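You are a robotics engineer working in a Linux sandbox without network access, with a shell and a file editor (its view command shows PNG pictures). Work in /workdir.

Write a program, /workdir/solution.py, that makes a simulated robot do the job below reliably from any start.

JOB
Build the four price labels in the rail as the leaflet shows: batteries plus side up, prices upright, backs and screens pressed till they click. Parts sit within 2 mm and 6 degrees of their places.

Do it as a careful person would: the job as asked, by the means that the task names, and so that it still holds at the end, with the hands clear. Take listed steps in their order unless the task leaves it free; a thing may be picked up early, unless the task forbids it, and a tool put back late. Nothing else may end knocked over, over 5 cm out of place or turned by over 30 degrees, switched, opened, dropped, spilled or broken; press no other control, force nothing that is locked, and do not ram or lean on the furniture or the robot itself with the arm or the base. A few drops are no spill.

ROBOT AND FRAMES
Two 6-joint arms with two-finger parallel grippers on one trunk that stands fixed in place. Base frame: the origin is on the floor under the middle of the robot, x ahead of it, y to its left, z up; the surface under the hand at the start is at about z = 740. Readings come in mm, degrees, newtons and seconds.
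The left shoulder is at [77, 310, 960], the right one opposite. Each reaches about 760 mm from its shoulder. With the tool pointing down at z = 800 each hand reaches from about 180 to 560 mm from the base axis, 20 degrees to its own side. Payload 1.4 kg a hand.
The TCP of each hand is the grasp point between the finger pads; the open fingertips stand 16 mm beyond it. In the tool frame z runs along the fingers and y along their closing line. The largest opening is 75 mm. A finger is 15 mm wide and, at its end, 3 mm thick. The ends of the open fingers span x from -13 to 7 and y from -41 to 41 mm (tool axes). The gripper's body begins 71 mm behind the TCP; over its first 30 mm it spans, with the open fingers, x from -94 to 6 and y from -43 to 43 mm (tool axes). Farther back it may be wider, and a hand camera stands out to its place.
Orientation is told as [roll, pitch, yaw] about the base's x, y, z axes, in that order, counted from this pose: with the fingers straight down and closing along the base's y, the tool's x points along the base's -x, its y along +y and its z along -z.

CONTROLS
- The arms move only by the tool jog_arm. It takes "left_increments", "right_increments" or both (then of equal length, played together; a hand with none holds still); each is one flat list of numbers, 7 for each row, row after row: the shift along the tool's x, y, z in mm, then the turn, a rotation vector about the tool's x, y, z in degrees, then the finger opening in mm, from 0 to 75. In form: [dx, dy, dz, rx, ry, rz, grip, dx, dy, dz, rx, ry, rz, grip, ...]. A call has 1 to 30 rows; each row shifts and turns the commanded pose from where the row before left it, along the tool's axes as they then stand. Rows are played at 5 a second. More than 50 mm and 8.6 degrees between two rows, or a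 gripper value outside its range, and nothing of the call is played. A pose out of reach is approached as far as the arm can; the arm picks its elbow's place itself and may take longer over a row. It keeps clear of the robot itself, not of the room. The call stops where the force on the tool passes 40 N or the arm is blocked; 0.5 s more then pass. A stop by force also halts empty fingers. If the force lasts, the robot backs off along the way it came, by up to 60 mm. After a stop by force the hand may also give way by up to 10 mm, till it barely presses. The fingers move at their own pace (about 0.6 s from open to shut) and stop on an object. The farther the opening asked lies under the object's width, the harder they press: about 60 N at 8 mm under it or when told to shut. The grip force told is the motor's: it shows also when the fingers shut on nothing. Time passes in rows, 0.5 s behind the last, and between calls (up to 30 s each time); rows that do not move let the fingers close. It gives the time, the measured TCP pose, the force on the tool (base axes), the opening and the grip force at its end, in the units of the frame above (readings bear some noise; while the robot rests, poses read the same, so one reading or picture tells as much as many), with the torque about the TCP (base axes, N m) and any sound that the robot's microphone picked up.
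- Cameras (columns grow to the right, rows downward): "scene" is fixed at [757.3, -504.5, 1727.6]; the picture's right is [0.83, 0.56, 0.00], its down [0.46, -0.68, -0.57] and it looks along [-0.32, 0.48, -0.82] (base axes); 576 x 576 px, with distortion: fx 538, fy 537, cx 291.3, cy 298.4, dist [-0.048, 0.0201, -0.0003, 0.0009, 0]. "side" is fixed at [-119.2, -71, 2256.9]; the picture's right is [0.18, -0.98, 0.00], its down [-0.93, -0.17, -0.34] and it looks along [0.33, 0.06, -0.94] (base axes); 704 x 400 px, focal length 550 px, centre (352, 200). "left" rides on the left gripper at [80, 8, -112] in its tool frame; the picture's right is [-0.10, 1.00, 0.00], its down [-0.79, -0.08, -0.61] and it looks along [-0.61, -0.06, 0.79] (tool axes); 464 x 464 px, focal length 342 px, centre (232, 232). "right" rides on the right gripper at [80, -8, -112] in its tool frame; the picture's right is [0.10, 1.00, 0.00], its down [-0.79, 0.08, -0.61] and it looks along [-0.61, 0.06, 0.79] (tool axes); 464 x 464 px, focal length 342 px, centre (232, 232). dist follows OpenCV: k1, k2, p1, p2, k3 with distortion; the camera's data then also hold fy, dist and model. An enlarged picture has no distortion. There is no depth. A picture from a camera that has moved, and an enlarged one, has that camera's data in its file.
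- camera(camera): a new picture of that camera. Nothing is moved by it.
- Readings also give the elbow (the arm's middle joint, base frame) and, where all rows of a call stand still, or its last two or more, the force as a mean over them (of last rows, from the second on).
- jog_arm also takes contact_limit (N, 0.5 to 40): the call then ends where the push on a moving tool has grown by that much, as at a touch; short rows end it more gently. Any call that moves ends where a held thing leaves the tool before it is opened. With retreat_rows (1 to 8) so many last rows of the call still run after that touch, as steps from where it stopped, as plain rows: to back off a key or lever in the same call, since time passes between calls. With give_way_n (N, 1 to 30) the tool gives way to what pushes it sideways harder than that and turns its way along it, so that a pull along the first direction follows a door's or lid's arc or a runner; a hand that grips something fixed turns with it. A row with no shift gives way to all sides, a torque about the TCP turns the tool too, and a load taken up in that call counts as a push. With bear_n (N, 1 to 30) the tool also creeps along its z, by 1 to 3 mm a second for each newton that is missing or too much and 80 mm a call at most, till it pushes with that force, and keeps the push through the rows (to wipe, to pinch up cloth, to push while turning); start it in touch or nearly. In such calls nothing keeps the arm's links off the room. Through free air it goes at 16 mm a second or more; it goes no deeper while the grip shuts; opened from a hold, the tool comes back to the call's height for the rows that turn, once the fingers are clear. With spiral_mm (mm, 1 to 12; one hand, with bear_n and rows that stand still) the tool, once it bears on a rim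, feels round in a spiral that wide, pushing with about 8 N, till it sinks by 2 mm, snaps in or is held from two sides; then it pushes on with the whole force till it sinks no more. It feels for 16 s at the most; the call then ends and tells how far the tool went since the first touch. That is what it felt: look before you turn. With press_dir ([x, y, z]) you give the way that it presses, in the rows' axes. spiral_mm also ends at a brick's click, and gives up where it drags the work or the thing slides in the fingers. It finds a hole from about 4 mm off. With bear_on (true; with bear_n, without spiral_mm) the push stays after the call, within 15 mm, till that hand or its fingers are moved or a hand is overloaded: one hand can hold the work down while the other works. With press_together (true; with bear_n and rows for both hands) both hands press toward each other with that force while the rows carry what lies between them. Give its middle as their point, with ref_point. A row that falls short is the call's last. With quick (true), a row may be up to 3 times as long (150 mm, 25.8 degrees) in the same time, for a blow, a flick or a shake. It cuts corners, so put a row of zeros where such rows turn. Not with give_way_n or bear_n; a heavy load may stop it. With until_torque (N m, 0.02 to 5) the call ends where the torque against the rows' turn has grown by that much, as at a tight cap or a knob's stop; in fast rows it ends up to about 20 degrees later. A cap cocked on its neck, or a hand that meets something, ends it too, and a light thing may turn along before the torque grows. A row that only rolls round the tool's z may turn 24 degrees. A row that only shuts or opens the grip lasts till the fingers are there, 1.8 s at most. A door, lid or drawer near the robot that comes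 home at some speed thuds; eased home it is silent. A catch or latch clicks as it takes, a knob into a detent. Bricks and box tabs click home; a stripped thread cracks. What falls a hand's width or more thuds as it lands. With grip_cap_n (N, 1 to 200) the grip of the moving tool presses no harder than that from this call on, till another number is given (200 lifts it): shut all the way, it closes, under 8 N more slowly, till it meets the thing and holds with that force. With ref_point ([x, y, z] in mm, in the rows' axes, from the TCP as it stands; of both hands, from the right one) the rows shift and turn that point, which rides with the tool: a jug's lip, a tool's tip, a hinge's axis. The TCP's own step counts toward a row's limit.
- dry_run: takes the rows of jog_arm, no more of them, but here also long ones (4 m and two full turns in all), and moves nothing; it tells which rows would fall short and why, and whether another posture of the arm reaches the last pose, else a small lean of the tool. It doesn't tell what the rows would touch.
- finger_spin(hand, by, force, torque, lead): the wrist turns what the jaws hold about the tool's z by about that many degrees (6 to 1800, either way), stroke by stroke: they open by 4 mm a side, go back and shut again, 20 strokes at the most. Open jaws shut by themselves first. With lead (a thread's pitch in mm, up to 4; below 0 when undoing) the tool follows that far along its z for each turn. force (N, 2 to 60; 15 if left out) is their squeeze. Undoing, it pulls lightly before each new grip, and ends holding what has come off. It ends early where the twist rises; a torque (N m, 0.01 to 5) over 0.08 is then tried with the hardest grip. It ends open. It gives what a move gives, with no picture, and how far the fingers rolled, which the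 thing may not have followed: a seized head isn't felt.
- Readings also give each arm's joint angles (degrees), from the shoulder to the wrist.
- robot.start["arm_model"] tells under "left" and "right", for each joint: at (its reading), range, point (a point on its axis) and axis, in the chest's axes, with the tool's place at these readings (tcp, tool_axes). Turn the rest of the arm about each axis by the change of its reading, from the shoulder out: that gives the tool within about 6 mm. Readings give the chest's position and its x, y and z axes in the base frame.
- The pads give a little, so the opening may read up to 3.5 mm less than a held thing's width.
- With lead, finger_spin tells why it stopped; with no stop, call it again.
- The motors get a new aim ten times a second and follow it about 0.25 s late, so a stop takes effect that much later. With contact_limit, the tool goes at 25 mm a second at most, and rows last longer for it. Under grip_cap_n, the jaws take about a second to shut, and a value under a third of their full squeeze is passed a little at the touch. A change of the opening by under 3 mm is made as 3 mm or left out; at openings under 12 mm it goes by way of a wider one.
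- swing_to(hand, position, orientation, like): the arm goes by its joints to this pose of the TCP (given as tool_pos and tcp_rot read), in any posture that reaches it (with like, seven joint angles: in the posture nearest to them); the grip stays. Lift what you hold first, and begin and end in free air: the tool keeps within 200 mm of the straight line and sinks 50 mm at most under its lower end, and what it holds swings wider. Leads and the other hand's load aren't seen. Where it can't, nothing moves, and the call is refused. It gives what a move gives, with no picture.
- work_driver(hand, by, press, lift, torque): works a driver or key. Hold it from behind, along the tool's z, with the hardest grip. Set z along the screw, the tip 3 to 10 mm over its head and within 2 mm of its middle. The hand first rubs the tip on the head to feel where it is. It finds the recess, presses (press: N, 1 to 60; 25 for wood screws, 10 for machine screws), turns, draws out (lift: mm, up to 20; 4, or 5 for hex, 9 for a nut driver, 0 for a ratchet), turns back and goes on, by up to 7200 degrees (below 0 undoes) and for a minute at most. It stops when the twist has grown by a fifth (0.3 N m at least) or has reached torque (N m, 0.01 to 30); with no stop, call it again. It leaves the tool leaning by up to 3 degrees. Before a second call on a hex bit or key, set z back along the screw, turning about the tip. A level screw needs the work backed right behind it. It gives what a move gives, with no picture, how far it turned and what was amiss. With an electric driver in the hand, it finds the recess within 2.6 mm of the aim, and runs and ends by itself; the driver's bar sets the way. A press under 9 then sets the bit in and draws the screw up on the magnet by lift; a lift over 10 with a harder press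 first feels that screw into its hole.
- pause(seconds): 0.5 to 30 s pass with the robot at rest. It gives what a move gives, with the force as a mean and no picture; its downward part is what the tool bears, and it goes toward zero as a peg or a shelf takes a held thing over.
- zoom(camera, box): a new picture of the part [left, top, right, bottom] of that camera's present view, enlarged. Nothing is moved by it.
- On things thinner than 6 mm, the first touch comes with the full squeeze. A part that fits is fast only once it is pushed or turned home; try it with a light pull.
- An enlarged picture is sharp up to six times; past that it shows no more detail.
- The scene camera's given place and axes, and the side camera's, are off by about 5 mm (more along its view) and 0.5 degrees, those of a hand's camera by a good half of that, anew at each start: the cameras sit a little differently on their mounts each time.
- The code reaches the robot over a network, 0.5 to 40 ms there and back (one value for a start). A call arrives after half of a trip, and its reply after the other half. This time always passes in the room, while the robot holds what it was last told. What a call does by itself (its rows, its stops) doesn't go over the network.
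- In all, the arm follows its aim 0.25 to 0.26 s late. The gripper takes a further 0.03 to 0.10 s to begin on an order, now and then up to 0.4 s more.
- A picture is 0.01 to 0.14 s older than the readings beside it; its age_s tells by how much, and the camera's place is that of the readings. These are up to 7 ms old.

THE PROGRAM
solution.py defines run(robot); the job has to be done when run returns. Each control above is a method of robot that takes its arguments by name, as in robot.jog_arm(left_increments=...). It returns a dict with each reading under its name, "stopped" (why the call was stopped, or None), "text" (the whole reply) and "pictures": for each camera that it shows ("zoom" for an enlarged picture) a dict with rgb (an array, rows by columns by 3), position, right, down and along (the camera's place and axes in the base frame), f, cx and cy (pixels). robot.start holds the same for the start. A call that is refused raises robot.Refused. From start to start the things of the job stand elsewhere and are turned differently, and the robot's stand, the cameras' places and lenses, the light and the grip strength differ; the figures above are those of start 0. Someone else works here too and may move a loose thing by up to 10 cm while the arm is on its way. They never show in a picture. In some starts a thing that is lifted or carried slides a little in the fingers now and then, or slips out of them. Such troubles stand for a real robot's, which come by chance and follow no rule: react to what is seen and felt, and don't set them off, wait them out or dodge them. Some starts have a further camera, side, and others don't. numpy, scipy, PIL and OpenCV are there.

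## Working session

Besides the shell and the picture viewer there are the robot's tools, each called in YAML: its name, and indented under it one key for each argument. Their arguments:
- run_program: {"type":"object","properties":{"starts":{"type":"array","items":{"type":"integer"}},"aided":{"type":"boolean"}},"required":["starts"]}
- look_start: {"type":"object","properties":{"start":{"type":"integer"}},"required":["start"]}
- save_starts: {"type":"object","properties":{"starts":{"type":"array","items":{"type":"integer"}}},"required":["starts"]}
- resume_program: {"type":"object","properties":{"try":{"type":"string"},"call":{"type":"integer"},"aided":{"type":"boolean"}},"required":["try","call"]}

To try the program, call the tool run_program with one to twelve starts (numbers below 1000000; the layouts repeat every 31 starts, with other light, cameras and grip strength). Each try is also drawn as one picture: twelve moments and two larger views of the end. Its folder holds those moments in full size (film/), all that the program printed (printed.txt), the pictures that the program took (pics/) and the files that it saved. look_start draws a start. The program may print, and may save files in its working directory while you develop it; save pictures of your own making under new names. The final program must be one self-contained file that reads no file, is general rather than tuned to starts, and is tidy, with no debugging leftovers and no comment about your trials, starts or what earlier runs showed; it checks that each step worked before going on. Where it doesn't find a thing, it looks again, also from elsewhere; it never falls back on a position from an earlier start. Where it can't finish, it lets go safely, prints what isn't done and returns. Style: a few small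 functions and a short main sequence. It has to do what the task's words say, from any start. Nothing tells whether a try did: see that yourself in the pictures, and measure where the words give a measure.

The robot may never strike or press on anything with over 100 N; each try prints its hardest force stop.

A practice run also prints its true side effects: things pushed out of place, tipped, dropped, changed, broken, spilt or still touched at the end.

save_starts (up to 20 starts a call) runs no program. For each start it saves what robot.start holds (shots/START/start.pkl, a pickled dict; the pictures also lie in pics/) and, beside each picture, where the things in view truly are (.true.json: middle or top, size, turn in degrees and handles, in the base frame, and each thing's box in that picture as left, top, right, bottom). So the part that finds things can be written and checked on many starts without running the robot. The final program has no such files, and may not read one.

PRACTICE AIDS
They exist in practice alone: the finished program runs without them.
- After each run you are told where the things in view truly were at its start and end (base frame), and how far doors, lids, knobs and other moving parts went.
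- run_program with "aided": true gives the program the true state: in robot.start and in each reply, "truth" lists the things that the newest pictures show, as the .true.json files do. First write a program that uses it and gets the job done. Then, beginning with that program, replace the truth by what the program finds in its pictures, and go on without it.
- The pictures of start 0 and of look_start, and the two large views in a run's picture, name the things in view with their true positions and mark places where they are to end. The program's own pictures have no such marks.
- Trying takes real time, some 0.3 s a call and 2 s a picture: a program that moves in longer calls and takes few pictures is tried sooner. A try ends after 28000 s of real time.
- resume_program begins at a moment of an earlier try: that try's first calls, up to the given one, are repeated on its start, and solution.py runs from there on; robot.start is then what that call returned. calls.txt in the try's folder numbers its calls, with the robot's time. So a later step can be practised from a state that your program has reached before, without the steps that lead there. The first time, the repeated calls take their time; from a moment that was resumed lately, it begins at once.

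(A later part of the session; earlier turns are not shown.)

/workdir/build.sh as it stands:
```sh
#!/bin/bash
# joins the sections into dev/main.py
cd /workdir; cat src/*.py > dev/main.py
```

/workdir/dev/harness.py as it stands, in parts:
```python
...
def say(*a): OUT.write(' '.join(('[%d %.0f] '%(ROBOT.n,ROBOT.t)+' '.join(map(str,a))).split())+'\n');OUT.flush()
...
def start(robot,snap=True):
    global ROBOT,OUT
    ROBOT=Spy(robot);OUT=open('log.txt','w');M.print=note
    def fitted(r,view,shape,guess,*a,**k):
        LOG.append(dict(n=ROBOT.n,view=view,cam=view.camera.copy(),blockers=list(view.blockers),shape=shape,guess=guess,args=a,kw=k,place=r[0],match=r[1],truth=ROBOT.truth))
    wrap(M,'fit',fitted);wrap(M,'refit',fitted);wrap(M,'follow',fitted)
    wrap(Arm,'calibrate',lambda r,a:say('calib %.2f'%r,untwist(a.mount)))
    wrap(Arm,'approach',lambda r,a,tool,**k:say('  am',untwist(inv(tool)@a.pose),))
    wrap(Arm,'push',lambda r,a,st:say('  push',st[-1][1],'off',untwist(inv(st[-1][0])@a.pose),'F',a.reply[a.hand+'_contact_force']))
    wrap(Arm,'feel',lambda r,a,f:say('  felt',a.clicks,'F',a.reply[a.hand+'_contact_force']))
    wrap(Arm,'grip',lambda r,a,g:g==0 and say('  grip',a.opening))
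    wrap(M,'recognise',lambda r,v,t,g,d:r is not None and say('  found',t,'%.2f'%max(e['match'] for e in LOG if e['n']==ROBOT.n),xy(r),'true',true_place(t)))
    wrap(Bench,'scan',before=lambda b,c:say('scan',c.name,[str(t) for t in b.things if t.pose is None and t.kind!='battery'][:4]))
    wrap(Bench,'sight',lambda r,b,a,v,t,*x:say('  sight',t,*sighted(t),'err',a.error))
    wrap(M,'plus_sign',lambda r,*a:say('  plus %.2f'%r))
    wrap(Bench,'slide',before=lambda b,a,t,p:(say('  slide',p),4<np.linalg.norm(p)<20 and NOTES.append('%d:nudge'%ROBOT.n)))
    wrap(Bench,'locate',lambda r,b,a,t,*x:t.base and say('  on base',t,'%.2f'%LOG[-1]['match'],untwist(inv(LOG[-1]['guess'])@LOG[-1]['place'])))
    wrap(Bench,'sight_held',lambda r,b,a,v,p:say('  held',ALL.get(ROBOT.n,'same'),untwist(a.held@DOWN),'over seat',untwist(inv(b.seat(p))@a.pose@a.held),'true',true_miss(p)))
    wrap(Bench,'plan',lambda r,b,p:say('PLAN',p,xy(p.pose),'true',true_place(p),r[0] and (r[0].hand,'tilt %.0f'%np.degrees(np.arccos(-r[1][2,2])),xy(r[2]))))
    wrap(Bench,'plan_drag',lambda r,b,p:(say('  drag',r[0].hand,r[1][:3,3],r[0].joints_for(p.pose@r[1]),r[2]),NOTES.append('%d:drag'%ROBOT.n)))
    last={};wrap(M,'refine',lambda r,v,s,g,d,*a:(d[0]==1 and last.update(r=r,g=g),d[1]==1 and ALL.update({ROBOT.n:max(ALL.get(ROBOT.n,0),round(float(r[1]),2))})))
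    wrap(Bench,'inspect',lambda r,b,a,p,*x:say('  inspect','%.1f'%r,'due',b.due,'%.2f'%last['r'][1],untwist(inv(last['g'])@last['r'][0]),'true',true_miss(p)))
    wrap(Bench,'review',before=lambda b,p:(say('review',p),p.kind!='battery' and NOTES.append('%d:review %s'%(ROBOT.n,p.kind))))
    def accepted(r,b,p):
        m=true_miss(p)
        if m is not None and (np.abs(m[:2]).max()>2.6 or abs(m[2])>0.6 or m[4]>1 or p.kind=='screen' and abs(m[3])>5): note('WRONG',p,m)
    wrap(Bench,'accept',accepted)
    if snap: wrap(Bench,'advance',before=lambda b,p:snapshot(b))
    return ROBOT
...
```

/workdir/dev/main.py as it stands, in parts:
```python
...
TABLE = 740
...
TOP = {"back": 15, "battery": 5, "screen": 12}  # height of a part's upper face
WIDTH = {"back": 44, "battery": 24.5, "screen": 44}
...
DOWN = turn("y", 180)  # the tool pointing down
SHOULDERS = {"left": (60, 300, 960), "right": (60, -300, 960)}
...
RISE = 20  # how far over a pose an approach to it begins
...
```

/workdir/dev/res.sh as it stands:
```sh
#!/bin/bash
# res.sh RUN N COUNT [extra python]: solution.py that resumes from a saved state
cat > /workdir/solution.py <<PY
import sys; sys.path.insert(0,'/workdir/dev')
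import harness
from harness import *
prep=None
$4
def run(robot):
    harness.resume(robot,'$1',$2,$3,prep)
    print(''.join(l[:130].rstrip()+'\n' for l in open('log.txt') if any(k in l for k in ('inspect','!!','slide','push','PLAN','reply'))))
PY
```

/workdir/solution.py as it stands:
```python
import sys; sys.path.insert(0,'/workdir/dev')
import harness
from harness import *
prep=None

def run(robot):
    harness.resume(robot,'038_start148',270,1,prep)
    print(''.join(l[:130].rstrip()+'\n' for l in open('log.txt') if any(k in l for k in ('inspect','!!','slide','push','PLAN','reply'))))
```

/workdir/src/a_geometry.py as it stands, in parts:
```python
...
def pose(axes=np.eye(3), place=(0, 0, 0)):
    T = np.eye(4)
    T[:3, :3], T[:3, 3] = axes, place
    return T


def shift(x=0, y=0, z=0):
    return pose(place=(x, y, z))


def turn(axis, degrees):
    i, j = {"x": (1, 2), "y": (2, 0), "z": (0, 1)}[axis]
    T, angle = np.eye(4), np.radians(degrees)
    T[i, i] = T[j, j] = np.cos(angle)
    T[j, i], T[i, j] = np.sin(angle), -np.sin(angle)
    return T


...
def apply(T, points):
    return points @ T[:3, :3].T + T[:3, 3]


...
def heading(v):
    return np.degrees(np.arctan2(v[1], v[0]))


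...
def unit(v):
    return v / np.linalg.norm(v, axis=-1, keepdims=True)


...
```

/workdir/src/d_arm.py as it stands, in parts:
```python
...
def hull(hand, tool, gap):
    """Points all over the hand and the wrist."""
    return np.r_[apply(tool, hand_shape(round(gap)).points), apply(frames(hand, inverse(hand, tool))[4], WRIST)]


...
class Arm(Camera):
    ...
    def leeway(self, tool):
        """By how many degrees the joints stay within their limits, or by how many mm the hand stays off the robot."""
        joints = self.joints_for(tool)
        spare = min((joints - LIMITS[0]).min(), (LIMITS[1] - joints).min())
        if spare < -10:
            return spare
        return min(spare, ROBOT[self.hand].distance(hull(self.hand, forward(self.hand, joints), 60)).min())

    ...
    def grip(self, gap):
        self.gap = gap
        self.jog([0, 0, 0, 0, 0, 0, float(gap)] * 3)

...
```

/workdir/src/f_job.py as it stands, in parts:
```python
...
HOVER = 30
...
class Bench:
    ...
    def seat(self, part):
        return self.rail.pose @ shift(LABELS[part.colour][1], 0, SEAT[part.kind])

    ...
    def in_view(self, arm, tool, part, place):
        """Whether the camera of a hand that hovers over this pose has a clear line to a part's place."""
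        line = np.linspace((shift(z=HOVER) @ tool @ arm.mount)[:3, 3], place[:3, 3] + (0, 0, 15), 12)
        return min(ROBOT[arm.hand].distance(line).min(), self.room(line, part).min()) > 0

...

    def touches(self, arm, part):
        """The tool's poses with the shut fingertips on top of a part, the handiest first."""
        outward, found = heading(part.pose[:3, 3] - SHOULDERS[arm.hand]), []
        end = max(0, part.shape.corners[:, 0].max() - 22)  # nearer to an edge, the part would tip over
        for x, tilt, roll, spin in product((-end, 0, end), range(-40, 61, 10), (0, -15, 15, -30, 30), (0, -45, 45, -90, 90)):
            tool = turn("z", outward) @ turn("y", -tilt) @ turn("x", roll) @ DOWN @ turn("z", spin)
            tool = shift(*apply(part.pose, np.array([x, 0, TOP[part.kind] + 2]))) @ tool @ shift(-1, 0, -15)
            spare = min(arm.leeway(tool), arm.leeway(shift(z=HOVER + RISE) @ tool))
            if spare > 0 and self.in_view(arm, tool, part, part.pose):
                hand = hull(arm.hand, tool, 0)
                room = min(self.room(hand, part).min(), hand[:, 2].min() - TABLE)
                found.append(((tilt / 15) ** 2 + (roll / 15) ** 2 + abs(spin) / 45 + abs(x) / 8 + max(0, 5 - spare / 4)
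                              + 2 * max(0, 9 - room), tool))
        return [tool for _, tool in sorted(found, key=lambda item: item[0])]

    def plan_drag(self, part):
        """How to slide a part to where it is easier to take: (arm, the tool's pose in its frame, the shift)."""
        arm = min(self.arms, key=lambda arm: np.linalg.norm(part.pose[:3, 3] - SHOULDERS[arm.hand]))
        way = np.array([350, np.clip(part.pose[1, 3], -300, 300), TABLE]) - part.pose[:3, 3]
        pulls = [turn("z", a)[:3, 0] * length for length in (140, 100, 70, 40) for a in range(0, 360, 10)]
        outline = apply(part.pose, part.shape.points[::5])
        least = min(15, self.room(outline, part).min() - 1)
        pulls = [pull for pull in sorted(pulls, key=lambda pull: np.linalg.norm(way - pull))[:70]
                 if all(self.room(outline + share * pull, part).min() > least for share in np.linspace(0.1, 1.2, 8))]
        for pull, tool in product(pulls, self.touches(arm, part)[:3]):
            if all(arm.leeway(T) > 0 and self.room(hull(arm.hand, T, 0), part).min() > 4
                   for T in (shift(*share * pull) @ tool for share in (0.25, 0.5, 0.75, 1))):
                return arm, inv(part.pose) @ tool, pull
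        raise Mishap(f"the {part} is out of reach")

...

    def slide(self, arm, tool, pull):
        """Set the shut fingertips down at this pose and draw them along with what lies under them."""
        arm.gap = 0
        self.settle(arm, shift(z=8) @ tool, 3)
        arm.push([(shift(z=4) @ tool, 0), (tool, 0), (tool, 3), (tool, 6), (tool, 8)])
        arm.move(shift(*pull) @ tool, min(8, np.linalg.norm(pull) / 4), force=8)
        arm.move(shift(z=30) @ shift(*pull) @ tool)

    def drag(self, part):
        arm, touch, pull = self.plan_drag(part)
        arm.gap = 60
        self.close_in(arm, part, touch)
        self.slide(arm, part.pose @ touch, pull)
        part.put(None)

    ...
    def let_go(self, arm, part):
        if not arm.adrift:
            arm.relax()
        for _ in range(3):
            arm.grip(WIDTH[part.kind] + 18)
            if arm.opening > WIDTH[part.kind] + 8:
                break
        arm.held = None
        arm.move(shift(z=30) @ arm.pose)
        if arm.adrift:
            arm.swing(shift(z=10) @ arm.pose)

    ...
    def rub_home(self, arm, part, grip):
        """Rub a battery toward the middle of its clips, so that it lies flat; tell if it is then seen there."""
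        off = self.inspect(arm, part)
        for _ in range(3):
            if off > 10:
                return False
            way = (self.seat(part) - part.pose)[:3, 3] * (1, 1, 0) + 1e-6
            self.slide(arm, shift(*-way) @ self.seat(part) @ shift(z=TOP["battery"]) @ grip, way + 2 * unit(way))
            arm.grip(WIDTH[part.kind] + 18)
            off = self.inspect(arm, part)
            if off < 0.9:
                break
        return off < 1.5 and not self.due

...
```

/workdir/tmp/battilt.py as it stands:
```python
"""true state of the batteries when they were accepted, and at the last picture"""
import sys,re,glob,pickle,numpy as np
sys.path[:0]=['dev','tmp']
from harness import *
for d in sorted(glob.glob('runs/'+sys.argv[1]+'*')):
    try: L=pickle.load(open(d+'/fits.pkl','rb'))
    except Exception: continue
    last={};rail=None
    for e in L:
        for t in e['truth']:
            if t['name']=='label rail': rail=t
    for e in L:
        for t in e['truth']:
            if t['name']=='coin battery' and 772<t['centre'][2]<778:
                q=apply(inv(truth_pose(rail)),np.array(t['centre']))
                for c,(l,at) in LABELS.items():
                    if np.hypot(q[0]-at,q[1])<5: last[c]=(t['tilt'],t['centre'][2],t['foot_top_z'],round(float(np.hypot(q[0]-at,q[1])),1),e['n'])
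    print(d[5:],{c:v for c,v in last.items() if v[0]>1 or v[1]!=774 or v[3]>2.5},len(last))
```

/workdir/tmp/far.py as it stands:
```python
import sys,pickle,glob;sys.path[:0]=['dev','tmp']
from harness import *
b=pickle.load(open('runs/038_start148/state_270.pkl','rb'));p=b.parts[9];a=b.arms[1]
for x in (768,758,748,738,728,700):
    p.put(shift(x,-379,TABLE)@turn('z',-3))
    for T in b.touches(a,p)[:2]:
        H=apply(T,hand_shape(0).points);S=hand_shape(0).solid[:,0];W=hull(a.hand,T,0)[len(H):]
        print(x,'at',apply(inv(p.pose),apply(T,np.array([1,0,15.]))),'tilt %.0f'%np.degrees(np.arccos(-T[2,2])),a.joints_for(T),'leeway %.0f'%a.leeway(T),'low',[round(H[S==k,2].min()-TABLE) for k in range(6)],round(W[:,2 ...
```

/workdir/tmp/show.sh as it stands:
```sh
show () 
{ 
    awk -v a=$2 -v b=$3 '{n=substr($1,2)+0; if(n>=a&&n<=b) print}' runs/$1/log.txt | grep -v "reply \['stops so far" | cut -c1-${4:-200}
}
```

```bash
cd /workdir; python - <<'E'
p='src/f_job.py';s=open(p).read()
a=s.index('    def touches(self');b=s.index('    def plan_drag(self')
new='''    def touches(self, arm, part):
        """The tool's poses with the shut fingertips on top of a part, as (lean, pose), the handiest first."""
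        outward, found = turn("z", heading(part.pose[:3, 3] - SHOULDERS[arm.hand])), []
        end = max(0, part.shape.corners[:, 0].max() - 22)  # nearer to an edge, the part would tip over
        for x, lean in product({-end, 0, end}, product(range(-40, 51, 10), range(-30, 31, 15), range(-90, 91, 45))):
            tilt, roll, spin = lean
            tool = outward @ turn("y", -tilt) @ turn("x", roll) @ DOWN @ turn("z", spin) @ shift(-1, 0, -15)
            tool = shift(*apply(part.pose, np.array([x, 0, TOP[part.kind] + 2]))) @ tool
            spare = min(arm.leeway(tool), arm.leeway(shift(z=HOVER + RISE) @ tool))
            if spare > -4 and self.in_view(arm, tool, part, part.pose):
                hand = hull(arm.hand, tool, 0)
                body = hand[np.linalg.norm(hand - tool[:3, 3], axis=1) > 65]
                room = min(self.room(hand, part).min(), body[:, 2].min() - TABLE - 20)
                cost = (tilt / 15) ** 2 + (roll / 15) ** 2 + abs(spin) / 45 + abs(x) / 8 + max(0, 5 - spare / 4)
                found.append((cost + 2 * max(0, 9 - room) + 2 * self.tried.count((part, lean)), lean, tool))
        return [item[1:] for item in sorted(found, key=lambda item: item[0])]

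'''
s=s[:a]+new+s[b:]
s=s.replace('''        for pull, tool in product(pulls, self.touches(arm, part)[:3]):
            if all(arm.leeway(T) > 0 and self.room(hull(arm.hand, T, 0), part).min() > 4
                   for T in (shift(*share * pull) @ tool for share in (0.25, 0.5, 0.75, 1))):
                return''','''        for pull, (lean, tool) in product(pulls, self.touches(arm, part)[:3]):
            if all(arm.leeway(T) > 0 and self.room(hull(arm.hand, T, 0), part).min() > 4
                   for T in (shift(*share * pull) @ tool for share in (0.25, 0.5, 0.75, 1))):
                self.tried.append((part, lean))
                return''')
open(p,'w').write(s)
E
./build.sh; sed -i 's/for T in b.touches(a,p)\[:2\]/for _,T in b.touches(a,p)[:3]/; s/(768,758/(788,778,768,758/' tmp/far.py; time python tmp/far.py; grep -h "PLAN" runs/03[4-8]*/log.txt | grep -o "tilt [0-9]*" | sort | uniq -c
```

```text
788 at [-22.  -0.  14.] tilt 52 [-4.9 80.5 37.3 12.1 15.9 45. ] leeway -3 low [11, 9, 22, 20, 35, 19] 82 room 0
788 at [-22.  -0.  14.] tilt 50 [-11.1  77.2  50.1   2.4  -3.8  86. ] leeway 10 low [14, 11, 25, 20, 14, 80] 59 room 36
788 at [-22.  -0.  14.] tilt 52 [-6.2 74.7 54.8  0.2 15.  89.2] leeway 15 low [14, 12, 25, 20, 12, 61] 60 room 3
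778 at [-22.  -0.  14.] tilt 50 [-9.8 77.3 44.1  8.3 -2.7 41.9] leeway 4 low [11, 10, 24, 20, 30, 32] 84 room 19
778 at [-22.  -0.  14.] tilt 42 [ -6.9  78.8  38.4  22.7 -15.5 -91.4] leeway -2 low [12, 13, 23, 27, 30, 75] 78 room 8
778 at [-22.  -0.  14.] tilt 42 [-6.2 78.6 38.7 22.2 15.  89.1] leeway -1 low [13, 12, 27, 23, 30, 75] 78 room 6
768 at [-22.  -0.  14.] tilt 42 [-6.3 74.4 47.4 17.8 15.  89.1] leeway 7 low [13, 12, 27, 23, 30, 75] 78 room 15
768 at [-22.  -0.  14.] tilt 42 [ -7.   74.5  47.2  18.2 -15.5 -91.4] leeway 7 low [12, 13, 23, 27, 30, 75] 78 room 14
768 at [-22.  -0.  14.] tilt 40 [-11.2  77.3  42.4  20.   -3.2  85.4] leeway 2 low [14, 12, 27, 23, 32, 96] 77 room 45
758 at [-22.  -0.  14.] tilt 40 [-11.4  73.5  50.2  16.   -3.2  85.3] leeway 10 low [14, 12, 27, 23, 32, 96] 77 room 54
758 at [-22.  -0.  14.] tilt 42 [-6.4 71.1 54.3 14.2 15.  89.1] leeway 14 low [13, 12, 27, 23, 30, 75] 78 room 23
758 at [-22.  -0.  14.] tilt 42 [ -7.2  71.1  54.1  14.6 -15.5 -91.5] leeway 14 low [12, 13, 23, 27, 30, 75] 78 room 22
748 at [-22.   0.  14.] tilt 40 [ -2.2  70.1  57.3  12.3   2.8 -87.6] leeway 17 low [12, 14, 23, 27, 32, 96] 77 room 9
748 at [-22.   0.  14.] tilt 40 [-11.6  70.4  56.7  12.7  -3.3  85.2] leeway 17 low [14, 12, 27, 23, 32, 96] 77 room 57
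748 at [-22.   0.  14.] tilt 42 [-6.5 68.2 60.3 11.1 15.  89.1] leeway 20 low [13, 12, 27, 23, 30, 75] 78 room 32
738 at [-22.   0.  14.] tilt 40 [ -2.2  67.4  62.9   9.4   2.8 -87.5] leeway 23 low [12, 14, 23, 27, 32, 96] 77 room 18
738 at [-22.   0.  14.] tilt 40 [-11.8  67.7  62.3   9.8  -3.4  85.1] leeway 22 low [14, 12, 27, 23, 32, 96] 77 room 59
738 at [ 0.  0. 14.] tilt 40 [-11.5  74.2  48.8  16.7  -3.1  85.4] leeway 9 low [14, 12, 27, 23, 32, 96] 77 room 52
728 at [-0.  0. 14.] tilt 40 [-11.7  71.   55.5  13.3  -3.2  85.3] leeway 15 low [14, 12, 27, 23, 32, 96] 77 room 58
728 at [-0.  0. 14.] tilt 42 [-6.6 68.8 59.1 11.8 15.1 89.2] leeway 19 low [13, 12, 27, 23, 30, 75] 78 room 30
728 at [-0.  0. 14.] tilt 42 [ -7.3  68.8  58.9  12.1 -15.4 -91.4] leeway 19 low [12, 13, 23, 27, 30, 75] 78 room 27
700 at [-22.  -0.  14.] tilt 30 [ -2.5  64.   63.5  22.2   2.3 -87. ] leeway 23 low [12, 13, 26, 29, 50, 111] 93 room 33
700 at [-22.  -0.  14.] tilt 30 [-12.4  64.3  62.9  22.5  -2.7  84.5] leeway 23 low [13, 12, 29, 26, 50, 111] 93 room 45
700 at [-0.  0. 14.] tilt 40 [ -3.9  67.1  58.6  14.1   2.  -43.5] leeway 19 low [10, 12, 23, 26, 46, 57] 98 room 26
    177 tilt 0
     59 tilt 10
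     43 tilt 20
     33 tilt 30
      6 tilt 40
real	0m3.971s
user	0m3.925s
sys	0m0.081s
```

```bash
cd /workdir; dev/res.sh 038_start148 270 1; cat solution.py | head -3
```

```text
import sys; sys.path.insert(0,'/workdir/dev')
import harness
from harness import *
```

resume_program:
  try: "038_start148"
  call: 270
  aided: true

```text
start 148: the program ran to its end; ended at 608 s after 34 calls; force stops 0; side effects: none; picture: runs/043_start148/film.png
truly, at the start (base frame, mm): label rail middle [451.0, -102.0, 751.0], turned 98.0 degrees; coin battery middle [559.0, -17.0, 759.0], turned -87.0 degrees; coin battery middle [562.0, -77.0, 759.0], turned -87.0 degrees; coin battery middle [565.0, -137.0, 759.0], turned -87.0 degrees; coin battery middle [568.0, -197.0, 759.0], turned -87.0 degrees; green label back middle [534.0, 376.0, 751.0], turned -164.0 degrees; green label screen middle [258.0, -234.0, 746.0], turned 67.0 degrees; white label back middle [665.0, 223.0, 751.0], turned 15.0 degrees; white label screen middle [758.0, -382.0, 746.0], turned -2.0 degrees; red label back middle [374.0, 205.0, 751.0], turned -43.0 degrees; red label screen middle [440.0, -395.0, 746.0], turned -164.0 degrees; yellow label back middle [544.0, 194.0, 751.0], turned -158.0 degrees; yellow label screen middle [501.0, -528.0, 746.0], turned 29.0 degrees; battery board middle [563.0, -107.0, 748.0], turned -87.0 degrees
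truly, at the end (base frame, mm): label rail middle [451.0, -102.0, 751.0], turned 98.0 degrees; coin battery middle [432.0, 41.0, 774.0], turned -128.0 degrees; coin battery middle [444.0, -50.0, 774.0], turned -8.0 degrees; green label back middle [471.0, -250.0, 767.0], turned -83.0 degrees; green label screen middle [471.0, -250.0, 777.0], turned 97.0 degrees; white label back middle [457.0, -147.0, 767.0], turned -82.0 degrees; white label screen middle [457.0, -147.0, 777.0], turned 97.0 degrees; red label back middle [444.0, -50.0, 767.0], turned -83.0 degrees; red label screen middle [440.0, -395.0, 746.0], turned -164.0 degrees; yellow label back middle [432.0, 41.0, 767.0], turned 97.0 degrees; yellow label screen middle [501.0, -528.0, 746.0], turned 29.0 degrees; battery board middle [562.0, -107.0, 748.0], turned -88.0 degrees; leaflet middle [760.0, -89.0, 873.0], turned -86.0 degrees
[True]
270:drag | 9 pictures, 54 s
[270 542] PLAN white label's screen [ 768. -379. 740. -3.2] true [([758.0, -382.0, 746.0], -2.0, 0)] None
[275 555] slide [-137.9 24.3 0. ]
[278 563] push 8 off [ 0.5 -2.8 1.9 0.4 0.4 0.3] F [-8.7, 1.0, 12.7]
[284 569] PLAN white label's screen [ 643.7 -354.6 740. -3.5] true [([634.0, -359.0, 746.0], -3.0, 0)] ('right', 'tilt 30', None)
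[298 602] push 3 off [-0.1 0.5 -1. -0.3 -0.4 0.5] F [-1.9, -0.3, 7.5]
[299 603] push 10 off [ 1. 1.3 0.2 -0.5 -0.4 0.6] F [-6.1, -0.7, 12.9]
[300 604] reply ['heard: snap']
[300 604] push 16 off [ 2.7 1.6 1.3 -0.6 -0.2 0.6] F [-4.5, 0.1, 17.8]
[301 605] push 0 off [ 0.5 0.4 -0.1 -0.3 -0.7 0.6] F [-0.7, 0.9, 5.8]
```

```bash
cd /workdir; source tmp/show.sh; grep -E "inspect|slide|push|WRONG" runs/040_start126/log.txt | cut -c1-170; sed -i 's/way + 2 \* unit(way))/way + 4 * unit(way))/' src/f_job.py; ./build.sh; dev/res.sh 038_start126 136 1
```

```text
[140 262] inspect 1.0 due 0 0.94 [ 0.4 -0.9 0. 0. -0. -0. ] true [ 0. -1. 1. -136. 2.]
[140 262] slide [2.8 1. 0. ]
[142 267] push 8 off [-1.5 0.8 -0.7 -0.3 0. 0.4] F [-0.2, 0.8, 11.1]
[146 272] inspect 0.8 due 0 0.88 [ 0.4 -0.7 0. -0. 0. 0. ] true [ 0. -1. 0. -136. 3.]
[146 272] !! WRONG green label's battery [ 0. -1. 0. -136. 3.]
```

resume_program:
  try: "038_start126"
  call: 136
  aided: true

```text
start 126: the program ran to its end; ended at 291 s after 22 calls; force stops 0; side effects: none; picture: runs/044_start126/film.png
truly, at the start (base frame, mm): label rail middle [421.0, 92.0, 751.0], turned -90.0 degrees; coin battery middle [501.0, 118.0, 759.0], turned -84.0 degrees; coin battery middle [507.0, 58.0, 759.0], turned -84.0 degrees; coin battery middle [514.0, -2.0, 759.0], turned -84.0 degrees; coin battery middle [521.0, -61.0, 759.0], turned -84.0 degrees; green label back middle [313.0, 577.0, 751.0], turned 114.0 degrees; green label screen middle [500.0, -184.0, 746.0], turned 24.0 degrees; white label back middle [508.0, 277.0, 751.0], turned -76.0 degrees; white label screen middle [307.0, -87.0, 746.0], turned 108.0 degrees; red label back middle [281.0, 224.0, 751.0], turned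 -127.0 degrees; red label screen middle [364.0, -340.0, 746.0], turned 56.0 degrees; yellow label back middle [440.0, 441.0, 751.0], turned 16.0 degrees; yellow label screen middle [326.0, -223.0, 746.0], turned 130.0 degrees; battery board middle [511.0, 28.0, 748.0], turned -84.0 degrees; leaflet middle [698.0, 90.0, 873.0], turned -81.0 degrees
truly, at the end (base frame, mm): label rail middle [421.0, 92.0, 751.0], turned -90.0 degrees; coin battery middle [420.0, 242.0, 774.0], turned 134.0 degrees; coin battery middle [507.0, 58.0, 759.0], turned -83.0 degrees; coin battery middle [514.0, -2.0, 759.0], turned -83.0 degrees; coin battery middle [521.0, -61.0, 759.0], turned -83.0 degrees; green label back middle [421.0, 242.0, 767.0], turned -91.0 degrees; green label screen middle [500.0, -184.0, 746.0], turned 24.0 degrees; white label back middle [421.0, 138.0, 767.0], turned -91.0 degrees; white label screen middle [307.0, -87.0, 746.0], turned 108.0 degrees; red label back middle [421.0, 40.0, 767.0], turned 90.0 degrees; red label screen middle [364.0, -340.0, 746.0], turned 56.0 degrees; yellow label back middle [421.0, -52.0, 767.0], turned -91.0 degrees; yellow label screen middle [326.0, -223.0, 746.0], turned 130.0 degrees; battery board middle [510.0, 28.0, 748.0], turned -83.0 degrees; leaflet middle [698.0, 90.0, 873.0], turned -81.0 degrees; end cap middle [393.0, -607.0, 754.0], turned 0.0 degrees
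[True]
140:nudge; 146:nudge; 152:nudge; 158:WRONG green battery [   0.   -1.    0. -136.    3.] | 4 pictures, 29 s
[140 262] inspect 0.9 due 0 0.90 [ 0.3 -0.8 0. 0. 0. 0. ] true [ 0. -1. 1. -136. 2.]
[140 262] slide [4.5 1.8 0. ]
[142 267] push 8 off [-0.7 0.1 -0.1 -0.1 0.2 0.4] F [2.2, -0.5, 11.5]
[146 271] inspect 0.9 due 0 0.91 [ 0.4 -0.9 0. 0. 0. 0. ] true [ 0. -1. 0. -136. 3.]
[146 271] slide [4.5 1.9 0. ]
[148 277] push 8 off [-1.1 -0.5 0.7 -0.2 0.2 0.4] F [-0.8, -0.6, 10.7]
[152 282] inspect 0.9 due 0 0.93 [ 0.4 -0.8 0. -0. 0. 0. ] true [ 0. -1. 0. -136. 3.]
[152 282] slide [4.5 2. 0. ]
[154 287] push 8 off [-0.6 0.5 0.9 -0. 0.3 0.4] F [1.5, -0.4, 11.9]
[158 291] inspect 0.8 due 0 0.85 [ 0.4 -0.7 0. -0. 0. 0. ] true [ 0. -1. 0. -136. 3.]
[158 291] !! WRONG green label's battery [ 0. -1. 0. -136. 3.]
```

```bash
cd /workdir; sed -i 's/way + 4 \* unit(way))/way + 12 * unit(way))/' src/f_job.py; ./build.sh; dev/res.sh 038_start126 136 1
```

```text
(no output)
```

resume_program:
  try: "038_start126"
  call: 136
  aided: true

```text
start 126: the program ran to its end; ended at 282 s after 16 calls; force stops 0; side effects: none; picture: runs/045_start126/film.png
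truly, at the start (base frame, mm): label rail middle [421.0, 92.0, 751.0], turned -90.0 degrees; coin battery middle [501.0, 118.0, 759.0], turned -84.0 degrees; coin battery middle [507.0, 58.0, 759.0], turned -84.0 degrees; coin battery middle [514.0, -2.0, 759.0], turned -84.0 degrees; coin battery middle [521.0, -61.0, 759.0], turned -84.0 degrees; green label back middle [313.0, 577.0, 751.0], turned 114.0 degrees; green label screen middle [500.0, -184.0, 746.0], turned 24.0 degrees; white label back middle [508.0, 277.0, 751.0], turned -76.0 degrees; white label screen middle [307.0, -87.0, 746.0], turned 108.0 degrees; red label back middle [281.0, 224.0, 751.0], turned -127.0 degrees; red label screen middle [364.0, -340.0, 746.0], turned 56.0 degrees; yellow label back middle [440.0, 441.0, 751.0], turned 16.0 degrees; yellow label screen middle [326.0, -223.0, 746.0], turned 130.0 degrees; battery board middle [511.0, 28.0, 748.0], turned -84.0 degrees; leaflet middle [698.0, 90.0, 873.0], turned -81.0 degrees
truly, at the end (base frame, mm): label rail middle [421.0, 92.0, 751.0], turned -90.0 degrees; coin battery middle [420.0, 242.0, 774.0], turned 134.0 degrees; coin battery middle [507.0, 58.0, 759.0], turned -83.0 degrees; coin battery middle [514.0, -2.0, 759.0], turned -83.0 degrees; coin battery middle [521.0, -61.0, 759.0], turned -83.0 degrees; green label back middle [421.0, 242.0, 767.0], turned -91.0 degrees; green label screen middle [500.0, -184.0, 746.0], turned 24.0 degrees; white label back middle [421.0, 138.0, 767.0], turned -91.0 degrees; white label screen middle [307.0, -87.0, 746.0], turned 108.0 degrees; red label back middle [421.0, 40.0, 767.0], turned 90.0 degrees; red label screen middle [364.0, -340.0, 746.0], turned 56.0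 degrees; yellow label back middle [421.0, -52.0, 767.0], turned -91.0 degrees; yellow label screen middle [326.0, -223.0, 746.0], turned 130.0 degrees; battery board middle [510.0, 28.0, 748.0], turned -83.0 degrees; leaflet middle [698.0, 90.0, 873.0], turned -81.0 degrees; end cap middle [393.0, -607.0, 754.0], turned 0.0 degrees
[True]
140:nudge; 146:nudge; 152:WRONG green battery [   0.   -1.    0. -136.    3.] | 3 pictures, 22 s
[140 262] inspect 0.9 due 0 0.92 [ 0.4 -0.8 0.1 0. 0. 0. ] true [ 0. -1. 1. -136. 2.]
[140 262] slide [11.9 5.1 0. ]
[142 267] push 8 off [-1.3 0.6 -0.2 -0.2 -0.1 0.5] F [2.5, -0.8, 11.8]
[146 272] inspect 0.9 due 0 0.86 [ 0.4 -0.9 0.1 -0. 0. 0. ] true [ 0. -1. 0. -136. 3.]
[146 272] slide [11.8 5.4 0. ]
[148 277] push 8 off [-1. -0.8 0.8 -0.1 0.3 0.5] F [-0.8, -0.5, 10.7]
[152 282] inspect 0.9 due 0 0.89 [ 0.3 -0.8 0.1 -0. 0. 0. ] true [ 0. -1. 0. -136. 3.]
[152 282] !! WRONG green label's battery [ 0. -1. 0. -136. 3.]
```

```bash
cd /workdir; ls runs/045_start126/pics | tail; python - <<'E'
import cv2,glob,numpy as np
fs=sorted(glob.glob('/workdir/runs/045_start126/pics/*zoom*.png'))[-3:]
print(fs)
ims=[cv2.imread(f) for f in fs];print(ims[0].shape)
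cv2.imwrite('/workdir/tmp/m.png',np.hstack([cv2.resize(i[int(.45*i.shape[0]):int(.9*i.shape[0]),int(.28*i.shape[1]):int(.73*i.shape[1])],(600,600),interpolation=cv2.INTER_CUBIC) for i in ims[::2]]))
E
python tmp/battilt.py 03
```

```text
170_zoom.json
170_zoom.png
177_zoom.json
177_zoom.png
183_zoom.json
183_zoom.png
['/workdir/runs/045_start126/pics/170_zoom.png', '/workdir/runs/045_start126/pics/177_zoom.png', '/workdir/runs/045_start126/pics/183_zoom.png']
(464, 464, 3)
030_start0 {'white': (1, 775.0, [772.0, 777.0], 0.4, 301)} 4
030_start24 {} 4
030_start5 {'red': (0, 775.0, [772.0, 777.0], 0.0, 279)} 4
030_start8 {'red': (15, 776.0, [770.0, 783.0], 4.4, 222)} 3
031_start107 {} 4
031_start110 {'green': (1, 775.0, [772.0, 777.0], 1.0, 342)} 4
031_start111 {} 4
031_start118 {} 0
031_start120 {} 4
031_start122 {} 4
031_start96 {} 4
031_start99 {'green': (3, 774.0, [771.0, 778.0], 1.2, 316)} 4
032_start110 {} 4
032_start118 {} 1
032_start122 {} 4
032_start96 {'red': (17, 777.0, [770.0, 784.0], 4.0, 217)} 3
033_start118 {} 4
033_start123 {'white': (3, 774.0, [771.0, 778.0], 0.2, 317)} 4
033_start130 {'red': (2, 774.0, [771.0, 777.0], 1.2, 338)} 4
033_start96 {} 4
035_start125 {'green': (2, 774.0, [771.0, 777.0], 0.0, 300)} 4
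035_start128 {} 4
035_start131 {} 4
035_start133 {'white': (2, 774.0, [771.0, 777.0], 0.3, 310)} 4
035_start134 {} 4
035_start135 {} 4
036_start136 {} 4
036_start137 {} 4
036_start139 {} 4
036_start140 {} 4
036_start143 {} 4
036_start144 {} 4
037_start124 {'white': (2, 774.0, [771.0, 777.0], 1.4, 313)} 4
037_start145 {} 4
037_start146 {} 4
037_start147 {} 4
037_start150 {'red': (1, 775.0, [772.0, 777.0], 0.0, 304), 'yellow': (6, 775.0, [771.0, 779.0], 1.0, 304)} 4
037_start152 {} 4
038_start126 {'green': (3, 774.0, [771.0, 778.0], 1.0, 337)} 4
038_start129 {} 4
038_start148 {} 4
038_start150 {'green': (3, 774.0, [771.0, 778.0], 1.0, 307)} 4
039_start150 {'red': (1, 775.0, [772.0, 777.0], 0.0, 221)} 4
```

View /workdir/tmp/m.png

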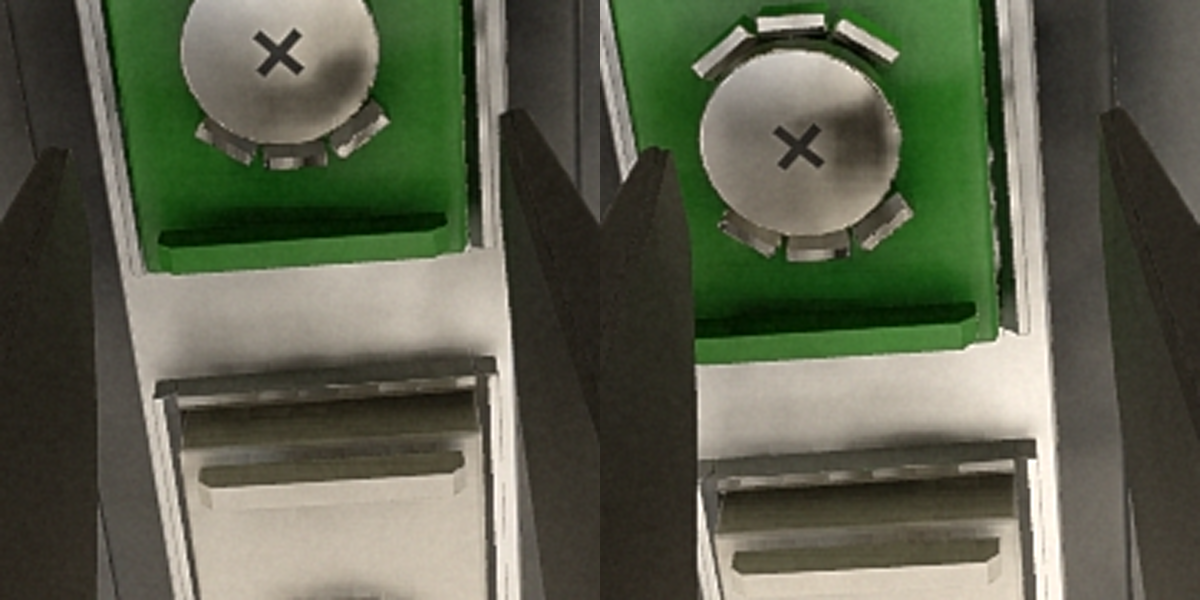

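```bash
cd /workdir; python - <<'E'
p='src/f_job.py';s=open(p).read()
s=s.replace('def slide(self, arm, tool, pull):','def slide(self, arm, tool, pull, force):')
s=s.replace("(tool, 0), (tool, 3), (tool, 6), (tool, 8)])","(tool, 0), (tool, 3), (tool, 6), (tool, 8), (tool, force)])")
s=s.replace("min(8, np.linalg.norm(pull) / 4), force=8)","min(8, np.linalg.norm(pull) / 4), force)")
s=s.replace("self.slide(arm, part.pose @ touch, pull)","self.slide(arm, part.pose @ touch, pull, 8)")
s=s.replace("way + 12 * unit(way))","way + 14 * unit(way), 3)")
open(p,'w').write(s)
p='dev/harness.py';s=open(p).read()
s=s.replace("before=lambda b,a,t,p:(say('  slide',p)","before=lambda b,a,t,p,f:(say('  slide',p)")
open(p,'w').write(s)
E
./build.sh; dev/res.sh 038_start126 136 1
```

```text
(no output)
```

resume_program:
  try: "038_start126"
  call: 136
  aided: true

```text
start 126: the program ran to its end; ended at 282 s after 16 calls; force stops 0; side effects: none; picture: runs/046_start126/film.png
truly, at the start (base frame, mm): label rail middle [421.0, 92.0, 751.0], turned -90.0 degrees; coin battery middle [501.0, 118.0, 759.0], turned -84.0 degrees; coin battery middle [507.0, 58.0, 759.0], turned -84.0 degrees; coin battery middle [514.0, -2.0, 759.0], turned -84.0 degrees; coin battery middle [521.0, -61.0, 759.0], turned -84.0 degrees; green label back middle [313.0, 577.0, 751.0], turned 114.0 degrees; green label screen middle [500.0, -184.0, 746.0], turned 24.0 degrees; white label back middle [508.0, 277.0, 751.0], turned -76.0 degrees; white label screen middle [307.0, -87.0, 746.0], turned 108.0 degrees; red label back middle [281.0, 224.0, 751.0], turned -127.0 degrees; red label screen middle [364.0, -340.0, 746.0], turned 56.0 degrees; yellow label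 back middle [440.0, 441.0, 751.0], turned 16.0 degrees; yellow label screen middle [326.0, -223.0, 746.0], turned 130.0 degrees; battery board middle [511.0, 28.0, 748.0], turned -84.0 degrees; leaflet middle [698.0, 90.0, 873.0], turned -81.0 degrees
truly, at the end (base frame, mm): label rail middle [421.0, 92.0, 751.0], turned -90.0 degrees; coin battery middle [420.0, 242.0, 774.0], turned 134.0 degrees; coin battery middle [507.0, 58.0, 759.0], turned -83.0 degrees; coin battery middle [514.0, -2.0, 759.0], turned -83.0 degrees; coin battery middle [521.0, -61.0, 759.0], turned -83.0 degrees; green label back middle [421.0, 242.0, 767.0], turned -91.0 degrees; green label screen middle [500.0, -184.0, 746.0], turned 24.0 degrees; white label back middle [421.0, 138.0, 767.0], turned -91.0 degrees; white label screen middle [307.0, -87.0, 746.0], turned 108.0 degrees; red label back middle [421.0, 40.0, 767.0], turned 90.0 degrees; red label screen middle [364.0, -340.0, 746.0], turned 56.0 degrees; yellow label back middle [421.0, -52.0, 767.0], turned -91.0 degrees; yellow label screen middle [326.0, -223.0, 746.0], turned 130.0 degrees; battery board middle [510.0, 28.0, 748.0], turned -83.0 degrees; leaflet middle [698.0, 90.0, 873.0], turned -81.0 degrees; end cap middle [393.0, -607.0, 754.0], turned 0.0 degrees
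[True]
140:nudge; 146:nudge; 152:WRONG green battery [   0.   -1.    0. -136.    3.] | 3 pictures, 22 s
[140 262] inspect 0.9 due 0 0.90 [ 0.3 -0.8 0. 0. 0. 0. ] true [ 0. -1. 1. -136. 2.]
[140 262] slide [13.9 5.5 0. ]
[142 268] push 3 off [ 0.2 0.9 -1. -0.5 0.3 0.5] F [-1.1, 0.8, 7.4]
[146 272] inspect 1.0 due 0 0.86 [ 0.4 -1. 0.1 -0. 0. 0. ] true [ 0. -1. 0. -136. 3.]
[146 272] slide [14. 5.4 0. ]
[148 278] push 3 off [-0.6 -0.9 -0.3 -0.3 0.4 0.6] F [-1.4, -0.6, 7.0]
[152 282] inspect 0.8 due 0 0.81 [ 0.3 -0.8 0.1 -0. 0. 0. ] true [ 0. -1. 0. -136. 3.]
[152 282] !! WRONG green label's battery [ 0. -1. 0. -136. 3.]
```

```bash
cd /workdir; python - <<'E'
p='src/f_job.py';s=open(p).read()
s=s.replace('def slide(self, arm, tool, pull, force):','def slide(self, arm, tool, pull):')
s=s.replace("(tool, 0), (tool, 3), (tool, 6), (tool, 8), (tool, force)])","(tool, 0), (tool, 3), (tool, 6), (tool, 8)])")
s=s.replace("min(8, np.linalg.norm(pull) / 4), force)","min(8, np.linalg.norm(pull) / 4), force=8)")
s=s.replace("self.slide(arm, part.pose @ touch, pull, 8)","self.slide(arm, part.pose @ touch, pull)")
old=s[s.index("            way = (self.seat(part) - part.pose)"):s.index("            arm.grip(WIDTH[part.kind] + 18)\n            off = self.inspect")]
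new='''            way = unit((self.seat(part) - part.pose)[:3, 3] * (1, 1, 0) + 1e-6)
            self.slide(arm, shift(*-(off + 6) * way) @ self.seat(part) @ shift(z=TOP["battery"]) @ grip, (off + 16) * way)
'''
s=s.replace(old,new)
open(p,'w').write(s)
p='dev/harness.py';s=open(p).read()
s=s.replace("before=lambda b,a,t,p,f:(say('  slide',p),4<np.linalg.norm(p)<20","before=lambda b,a,t,p:(say('  slide',p),17.5<np.linalg.norm(p)<30")
open(p,'w').write(s)
E
./build.sh; dev/res.sh 038_start126 136 1
```

```text
(no output)
```

resume_program:
  try: "038_start126"
  call: 136
  aided: true

```text
start 126: the program ran to its end; ended at 272 s after 10 calls; force stops 0; side effects: none; picture: runs/047_start126/film.png
truly, at the start (base frame, mm): label rail middle [421.0, 92.0, 751.0], turned -90.0 degrees; coin battery middle [501.0, 118.0, 759.0], turned -84.0 degrees; coin battery middle [507.0, 58.0, 759.0], turned -84.0 degrees; coin battery middle [514.0, -2.0, 759.0], turned -84.0 degrees; coin battery middle [521.0, -61.0, 759.0], turned -84.0 degrees; green label back middle [313.0, 577.0, 751.0], turned 114.0 degrees; green label screen middle [500.0, -184.0, 746.0], turned 24.0 degrees; white label back middle [508.0, 277.0, 751.0], turned -76.0 degrees; white label screen middle [307.0, -87.0, 746.0], turned 108.0 degrees; red label back middle [281.0, 224.0, 751.0], turned -127.0 degrees; red label screen middle [364.0, -340.0, 746.0], turned 56.0 degrees; yellow label back middle [440.0, 441.0, 751.0], turned 16.0 degrees; yellow label screen middle [326.0, -223.0, 746.0], turned 130.0 degrees; battery board middle [511.0, 28.0, 748.0], turned -84.0 degrees; leaflet middle [698.0, 90.0, 873.0], turned -81.0 degrees
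truly, at the end (base frame, mm): label rail middle [421.0, 92.0, 751.0], turned -90.0 degrees; coin battery middle [420.0, 242.0, 774.0], turned 134.0 degrees; coin battery middle [507.0, 58.0, 759.0], turned -83.0 degrees; coin battery middle [514.0, -2.0, 759.0], turned -83.0 degrees; coin battery middle [521.0, -61.0, 759.0], turned -83.0 degrees; green label back middle [421.0, 242.0, 767.0], turned -91.0 degrees; green label screen middle [500.0, -184.0, 746.0], turned 24.0 degrees; white label back middle [421.0, 138.0, 767.0], turned -91.0 degrees; white label screen middle [307.0, -87.0, 746.0], turned 108.0 degrees; red label back middle [421.0, 40.0, 767.0], turned 90.0 degrees; red label screen middle [364.0, -340.0, 746.0], turned 56.0 degrees; yellow label back middle [421.0, -52.0, 767.0], turned -91.0 degrees; yellow label screen middle [326.0, -223.0, 746.0], turned 130.0 degrees; battery board middle [510.0, 28.0, 748.0], turned -83.0 degrees; leaflet middle [698.0, 90.0, 873.0], turned -81.0 degrees; end cap middle [393.0, -607.0, 754.0], turned 0.0 degrees
[True]
146:WRONG green battery [   0.   -1.    0. -136.    3.] | 2 pictures, 14 s
[140 262] inspect 0.8 due 0 0.89 [ 0.4 -0.7 0.1 -0. -0. 0. ] true [ 0. -1. 1. -136. 2.]
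[140 262] slide [15. 7.6 0. ]
[142 267] push 8 off [-1. 0.1 0.1 -0.1 0.3 0.5] F [-0.8, 1.1, 11.2]
[146 272] inspect 0.9 due 0 0.87 [ 0.3 -0.8 0. -0. 0. 0. ] true [ 0. -1. 0. -136. 3.]
[146 272] !! WRONG green label's battery [ 0. -1. 0. -136. 3.]
```

```bash
cd /workdir; python - <<'E'
p='src/f_job.py';s=open(p).read()
old=s[s.index("            way = unit((self.seat(part) - part.pose)"):s.index("            arm.grip(WIDTH[part.kind] + 18)\n            off = self.inspect")]
new='''            way = (self.seat(part) - part.pose)[:3, 3] * (1, 1, 0) + 1e-6
            tool = shift(*-way) @ self.seat(part) @ shift(z=TOP["battery"]) @ grip
            self.slide(arm, tool, way + 10 * unit(way))  # the wrist gives by about that much
'''
s=s.replace(old,new)
open(p,'w').write(s)
p='dev/harness.py';s=open(p).read()
s=s.replace("17.5<np.linalg.norm(p)<30","11.5<np.linalg.norm(p)<30")
open(p,'w').write(s)
E
./build.sh; ls runs/038_start126/state_*; grep -n "PLAN" runs/038_start126/log.txt | cut -c1-90
dev/res.sh 038_start126 146 3 "
def prep(b,part):
    offs=[(3.5,0),(0,-3.5),(-3,3)];f=Bench.lower
    def lower(s,arm,place,h):
        if offs: place=place@shift(*offs.pop(0));arm.move(shift(z=h+2)@place@inv(arm.held))
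        return f(s,arm,place,h)
    Bench.lower=lower"
```

```text
runs/038_start126/state_117.pkl
runs/038_start126/state_136.pkl
runs/038_start126/state_146.pkl
runs/038_start126/state_167.pkl
runs/038_start126/state_176.pkl
runs/038_start126/state_194.pkl
runs/038_start126/state_204.pkl
runs/038_start126/state_228.pkl
runs/038_start126/state_237.pkl
runs/038_start126/state_248.pkl
runs/038_start126/state_267.pkl
runs/038_start126/state_27.pkl
runs/038_start126/state_293.pkl
runs/038_start126/state_305.pkl
runs/038_start126/state_324.pkl
runs/038_start126/state_55.pkl
runs/038_start126/state_74.pkl
runs/038_start126/state_94.pkl
19:[34 56] PLAN green label's back [320.6 570.3 740.2 114. ] true [([313.0, 577.0, 751.0],
37:[55 101] PLAN white label's back [514.1 273.7 740. -76.5] true [([508.0, 277.0, 751.0],
55:[74 132] PLAN red label's back [289.7 219.2 740. 52.7] true [([281.0, 224.0, 751.0], -1
73:[94 171] PLAN yellow label's back [446.9 435.6 740. 15.9] true [([440.0, 441.0, 751.0],
97:[117 213] PLAN green label's battery [503.9 117.3 756.8 51.5] true [([501.0, 118.0, 759
131:[146 271] PLAN white label's battery [ 511.3 53.8 756.2 -128.5] true [([420.0, 242.0, 
167:[176 324] PLAN red label's battery [ 517.7 -6.7 756.6 -143.5] true [([420.0, 242.0, 77
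198:[204 385] PLAN yellow label's battery [525.2 -64.2 756.8 96.6] true [([420.0, 242.0, 7
236:[237 451] PLAN green label's screen [ 506.2 -185.5 740. 24.3] true [([500.0, -184.0, 7
243:[248 476] PLAN green label's screen [310. 40. 740. 0.] true [([307.0, 42.0, 746.0], 0.
260:[267 512] PLAN white label's screen [312.8 -88.3 740.2 107.9] true [([307.0, -87.0, 74
285:[293 562] PLAN red label's screen [ 370.5 -341.4 740. 56.4] true [([364.0, -340.0, 746
292:[305 591] PLAN red label's screen [310. 0. 740. 0.] true [([306.0, 4.0, 746.0], -1.0, 
309:[324 626] PLAN yellow label's screen [ 332.2 -224.5 740. 129.5] true [([326.0, -223.0,
```

resume_program:
  try: "038_start126"
  call: 146
  aided: true

```text
start 126: the program ran to its end; ended at 443 s after 88 calls; force stops 0; side effects: none; picture: runs/048_start126/film.png
truly, at the start (base frame, mm): label rail middle [421.0, 92.0, 751.0], turned -90.0 degrees; coin battery middle [501.0, 118.0, 759.0], turned -84.0 degrees; coin battery middle [507.0, 58.0, 759.0], turned -84.0 degrees; coin battery middle [514.0, -2.0, 759.0], turned -84.0 degrees; coin battery middle [521.0, -61.0, 759.0], turned -84.0 degrees; green label back middle [313.0, 577.0, 751.0], turned 114.0 degrees; green label screen middle [500.0, -184.0, 746.0], turned 24.0 degrees; white label back middle [508.0, 277.0, 751.0], turned -76.0 degrees; white label screen middle [307.0, -87.0, 746.0], turned 108.0 degrees; red label back middle [281.0, 224.0, 751.0], turned -127.0 degrees; red label screen middle [364.0, -340.0, 746.0], turned 56.0 degrees; yellow label back middle [440.0, 441.0, 751.0], turned 16.0 degrees; yellow label screen middle [326.0, -223.0, 746.0], turned 130.0 degrees; battery board middle [511.0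, 28.0, 748.0], turned -84.0 degrees; leaflet middle [698.0, 90.0, 873.0], turned -81.0 degrees
truly, at the end (base frame, mm): label rail middle [421.0, 92.0, 751.0], turned -90.0 degrees; coin battery middle [420.0, 242.0, 774.0], turned 134.0 degrees; coin battery middle [421.0, 138.0, 774.0], turned -51.0 degrees; coin battery middle [421.0, 40.0, 774.0], turned -27.0 degrees; coin battery middle [421.0, -52.0, 774.0], turned 91.0 degrees; green label back middle [421.0, 242.0, 767.0], turned -91.0 degrees; green label screen middle [500.0, -184.0, 746.0], turned 24.0 degrees; white label back middle [421.0, 138.0, 767.0], turned -91.0 degrees; white label screen middle [307.0, -87.0, 746.0], turned 108.0 degrees; red label back middle [421.0, 40.0, 767.0], turned 90.0 degrees; red label screen middle [364.0, -340.0, 746.0], turned 56.0 degrees; yellow label back middle [421.0, -52.0, 767.0], turned -91.0 degrees; yellow label screen middle [326.0, -223.0, 746.0], turned 130.0 degrees; battery board middle [509.0, 29.0, 748.0], turned -83.0 degrees; leaflet middle [698.0, 90.0, 873.0], turned -81.0 degrees
[True, True, True]
 | 21 pictures, 163 s
[146 271] PLAN white label's battery [ 511.3 53.8 756.2 -128.5] true [([420.0, 242.0, 774.0], 134.0, 3), ([507.0, 58.0, 759.0], -8
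[165 308] push 3 off [ 3.5 -2.4 -4.1 0.2 0.9 -0.3] F [-4.2, 3.5, 5.6]
[171 316] inspect 0.3 due 0 0.80 [ 0.2 0.2 -0. 0. 0. 0. ] true [ 0. 0. 0. 39. 0.]
[171 316] slide [-6.4 8.1 0. ]
[173 321] push 8 off [-0.7 -0.8 0.4 -0.1 -0.1 0.4] F [-1.5, 0.7, 11.1]
[177 326] inspect 0.5 due 0 0.86 [-0.3 -0.3 -0.1 -0. 0. -0. ] true [ 0. 0. 0. 39. 0.]
[177 326] PLAN red label's battery [ 517.8 -6.6 756.6 -143.5] true [([420.0, 242.0, 774.0], 134.0, 3), ([421.0, 138.0, 774.0], -51
[192 360] push 3 off [-3.2 0. -5.9 0.6 -0.7 0. ] F [4.6, 2.7, 2.5]
[199 375] inspect 0.5 due 0 0.83 [-0.5 -0. -0. -0. -0. -0. ] true [ 0. 0. 0. 63. 0.]
[199 375] slide [ 0.2 -10.5 0. ]
[201 381] push 8 off [-0.1 -0.5 0.6 -0. 0.3 0.3] F [0.7, 0.3, 10.8]
[205 386] inspect 0.5 due 0 0.85 [ 0. -0.5 0. -0. -0. -0. ] true [ 0. 0. 0. 63. 0.]
[205 386] PLAN yellow label's battery [525. -63.8 757. 96.7] true [([420.0, 242.0, 774.0], 134.0, 3), ([421.0, 138.0, 774.0], -51.
[222 426] push 3 off [ 1.1 2. -7.6 -0.6 0.2 0.5] F [-1.0, 0.4, 7.2]
[228 433] inspect 0.4 due 0 0.77 [ 0.3 0.3 -0. -0. -0. -0. ] true [ 0. 0. 0. -179. 0.]
[228 433] slide [-7.8 7. 0. ]
[230 439] push 8 off [-1.5 1.4 1.2 -0.1 -0.5 0.2] F [-0.8, 0.3, 11.3]
[234 443] inspect 0.3 due 0 0.74 [ 0.2 0.2 -0. -0. -0. -0. ] true [ 0. 0. 0. -179. 0.]
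```

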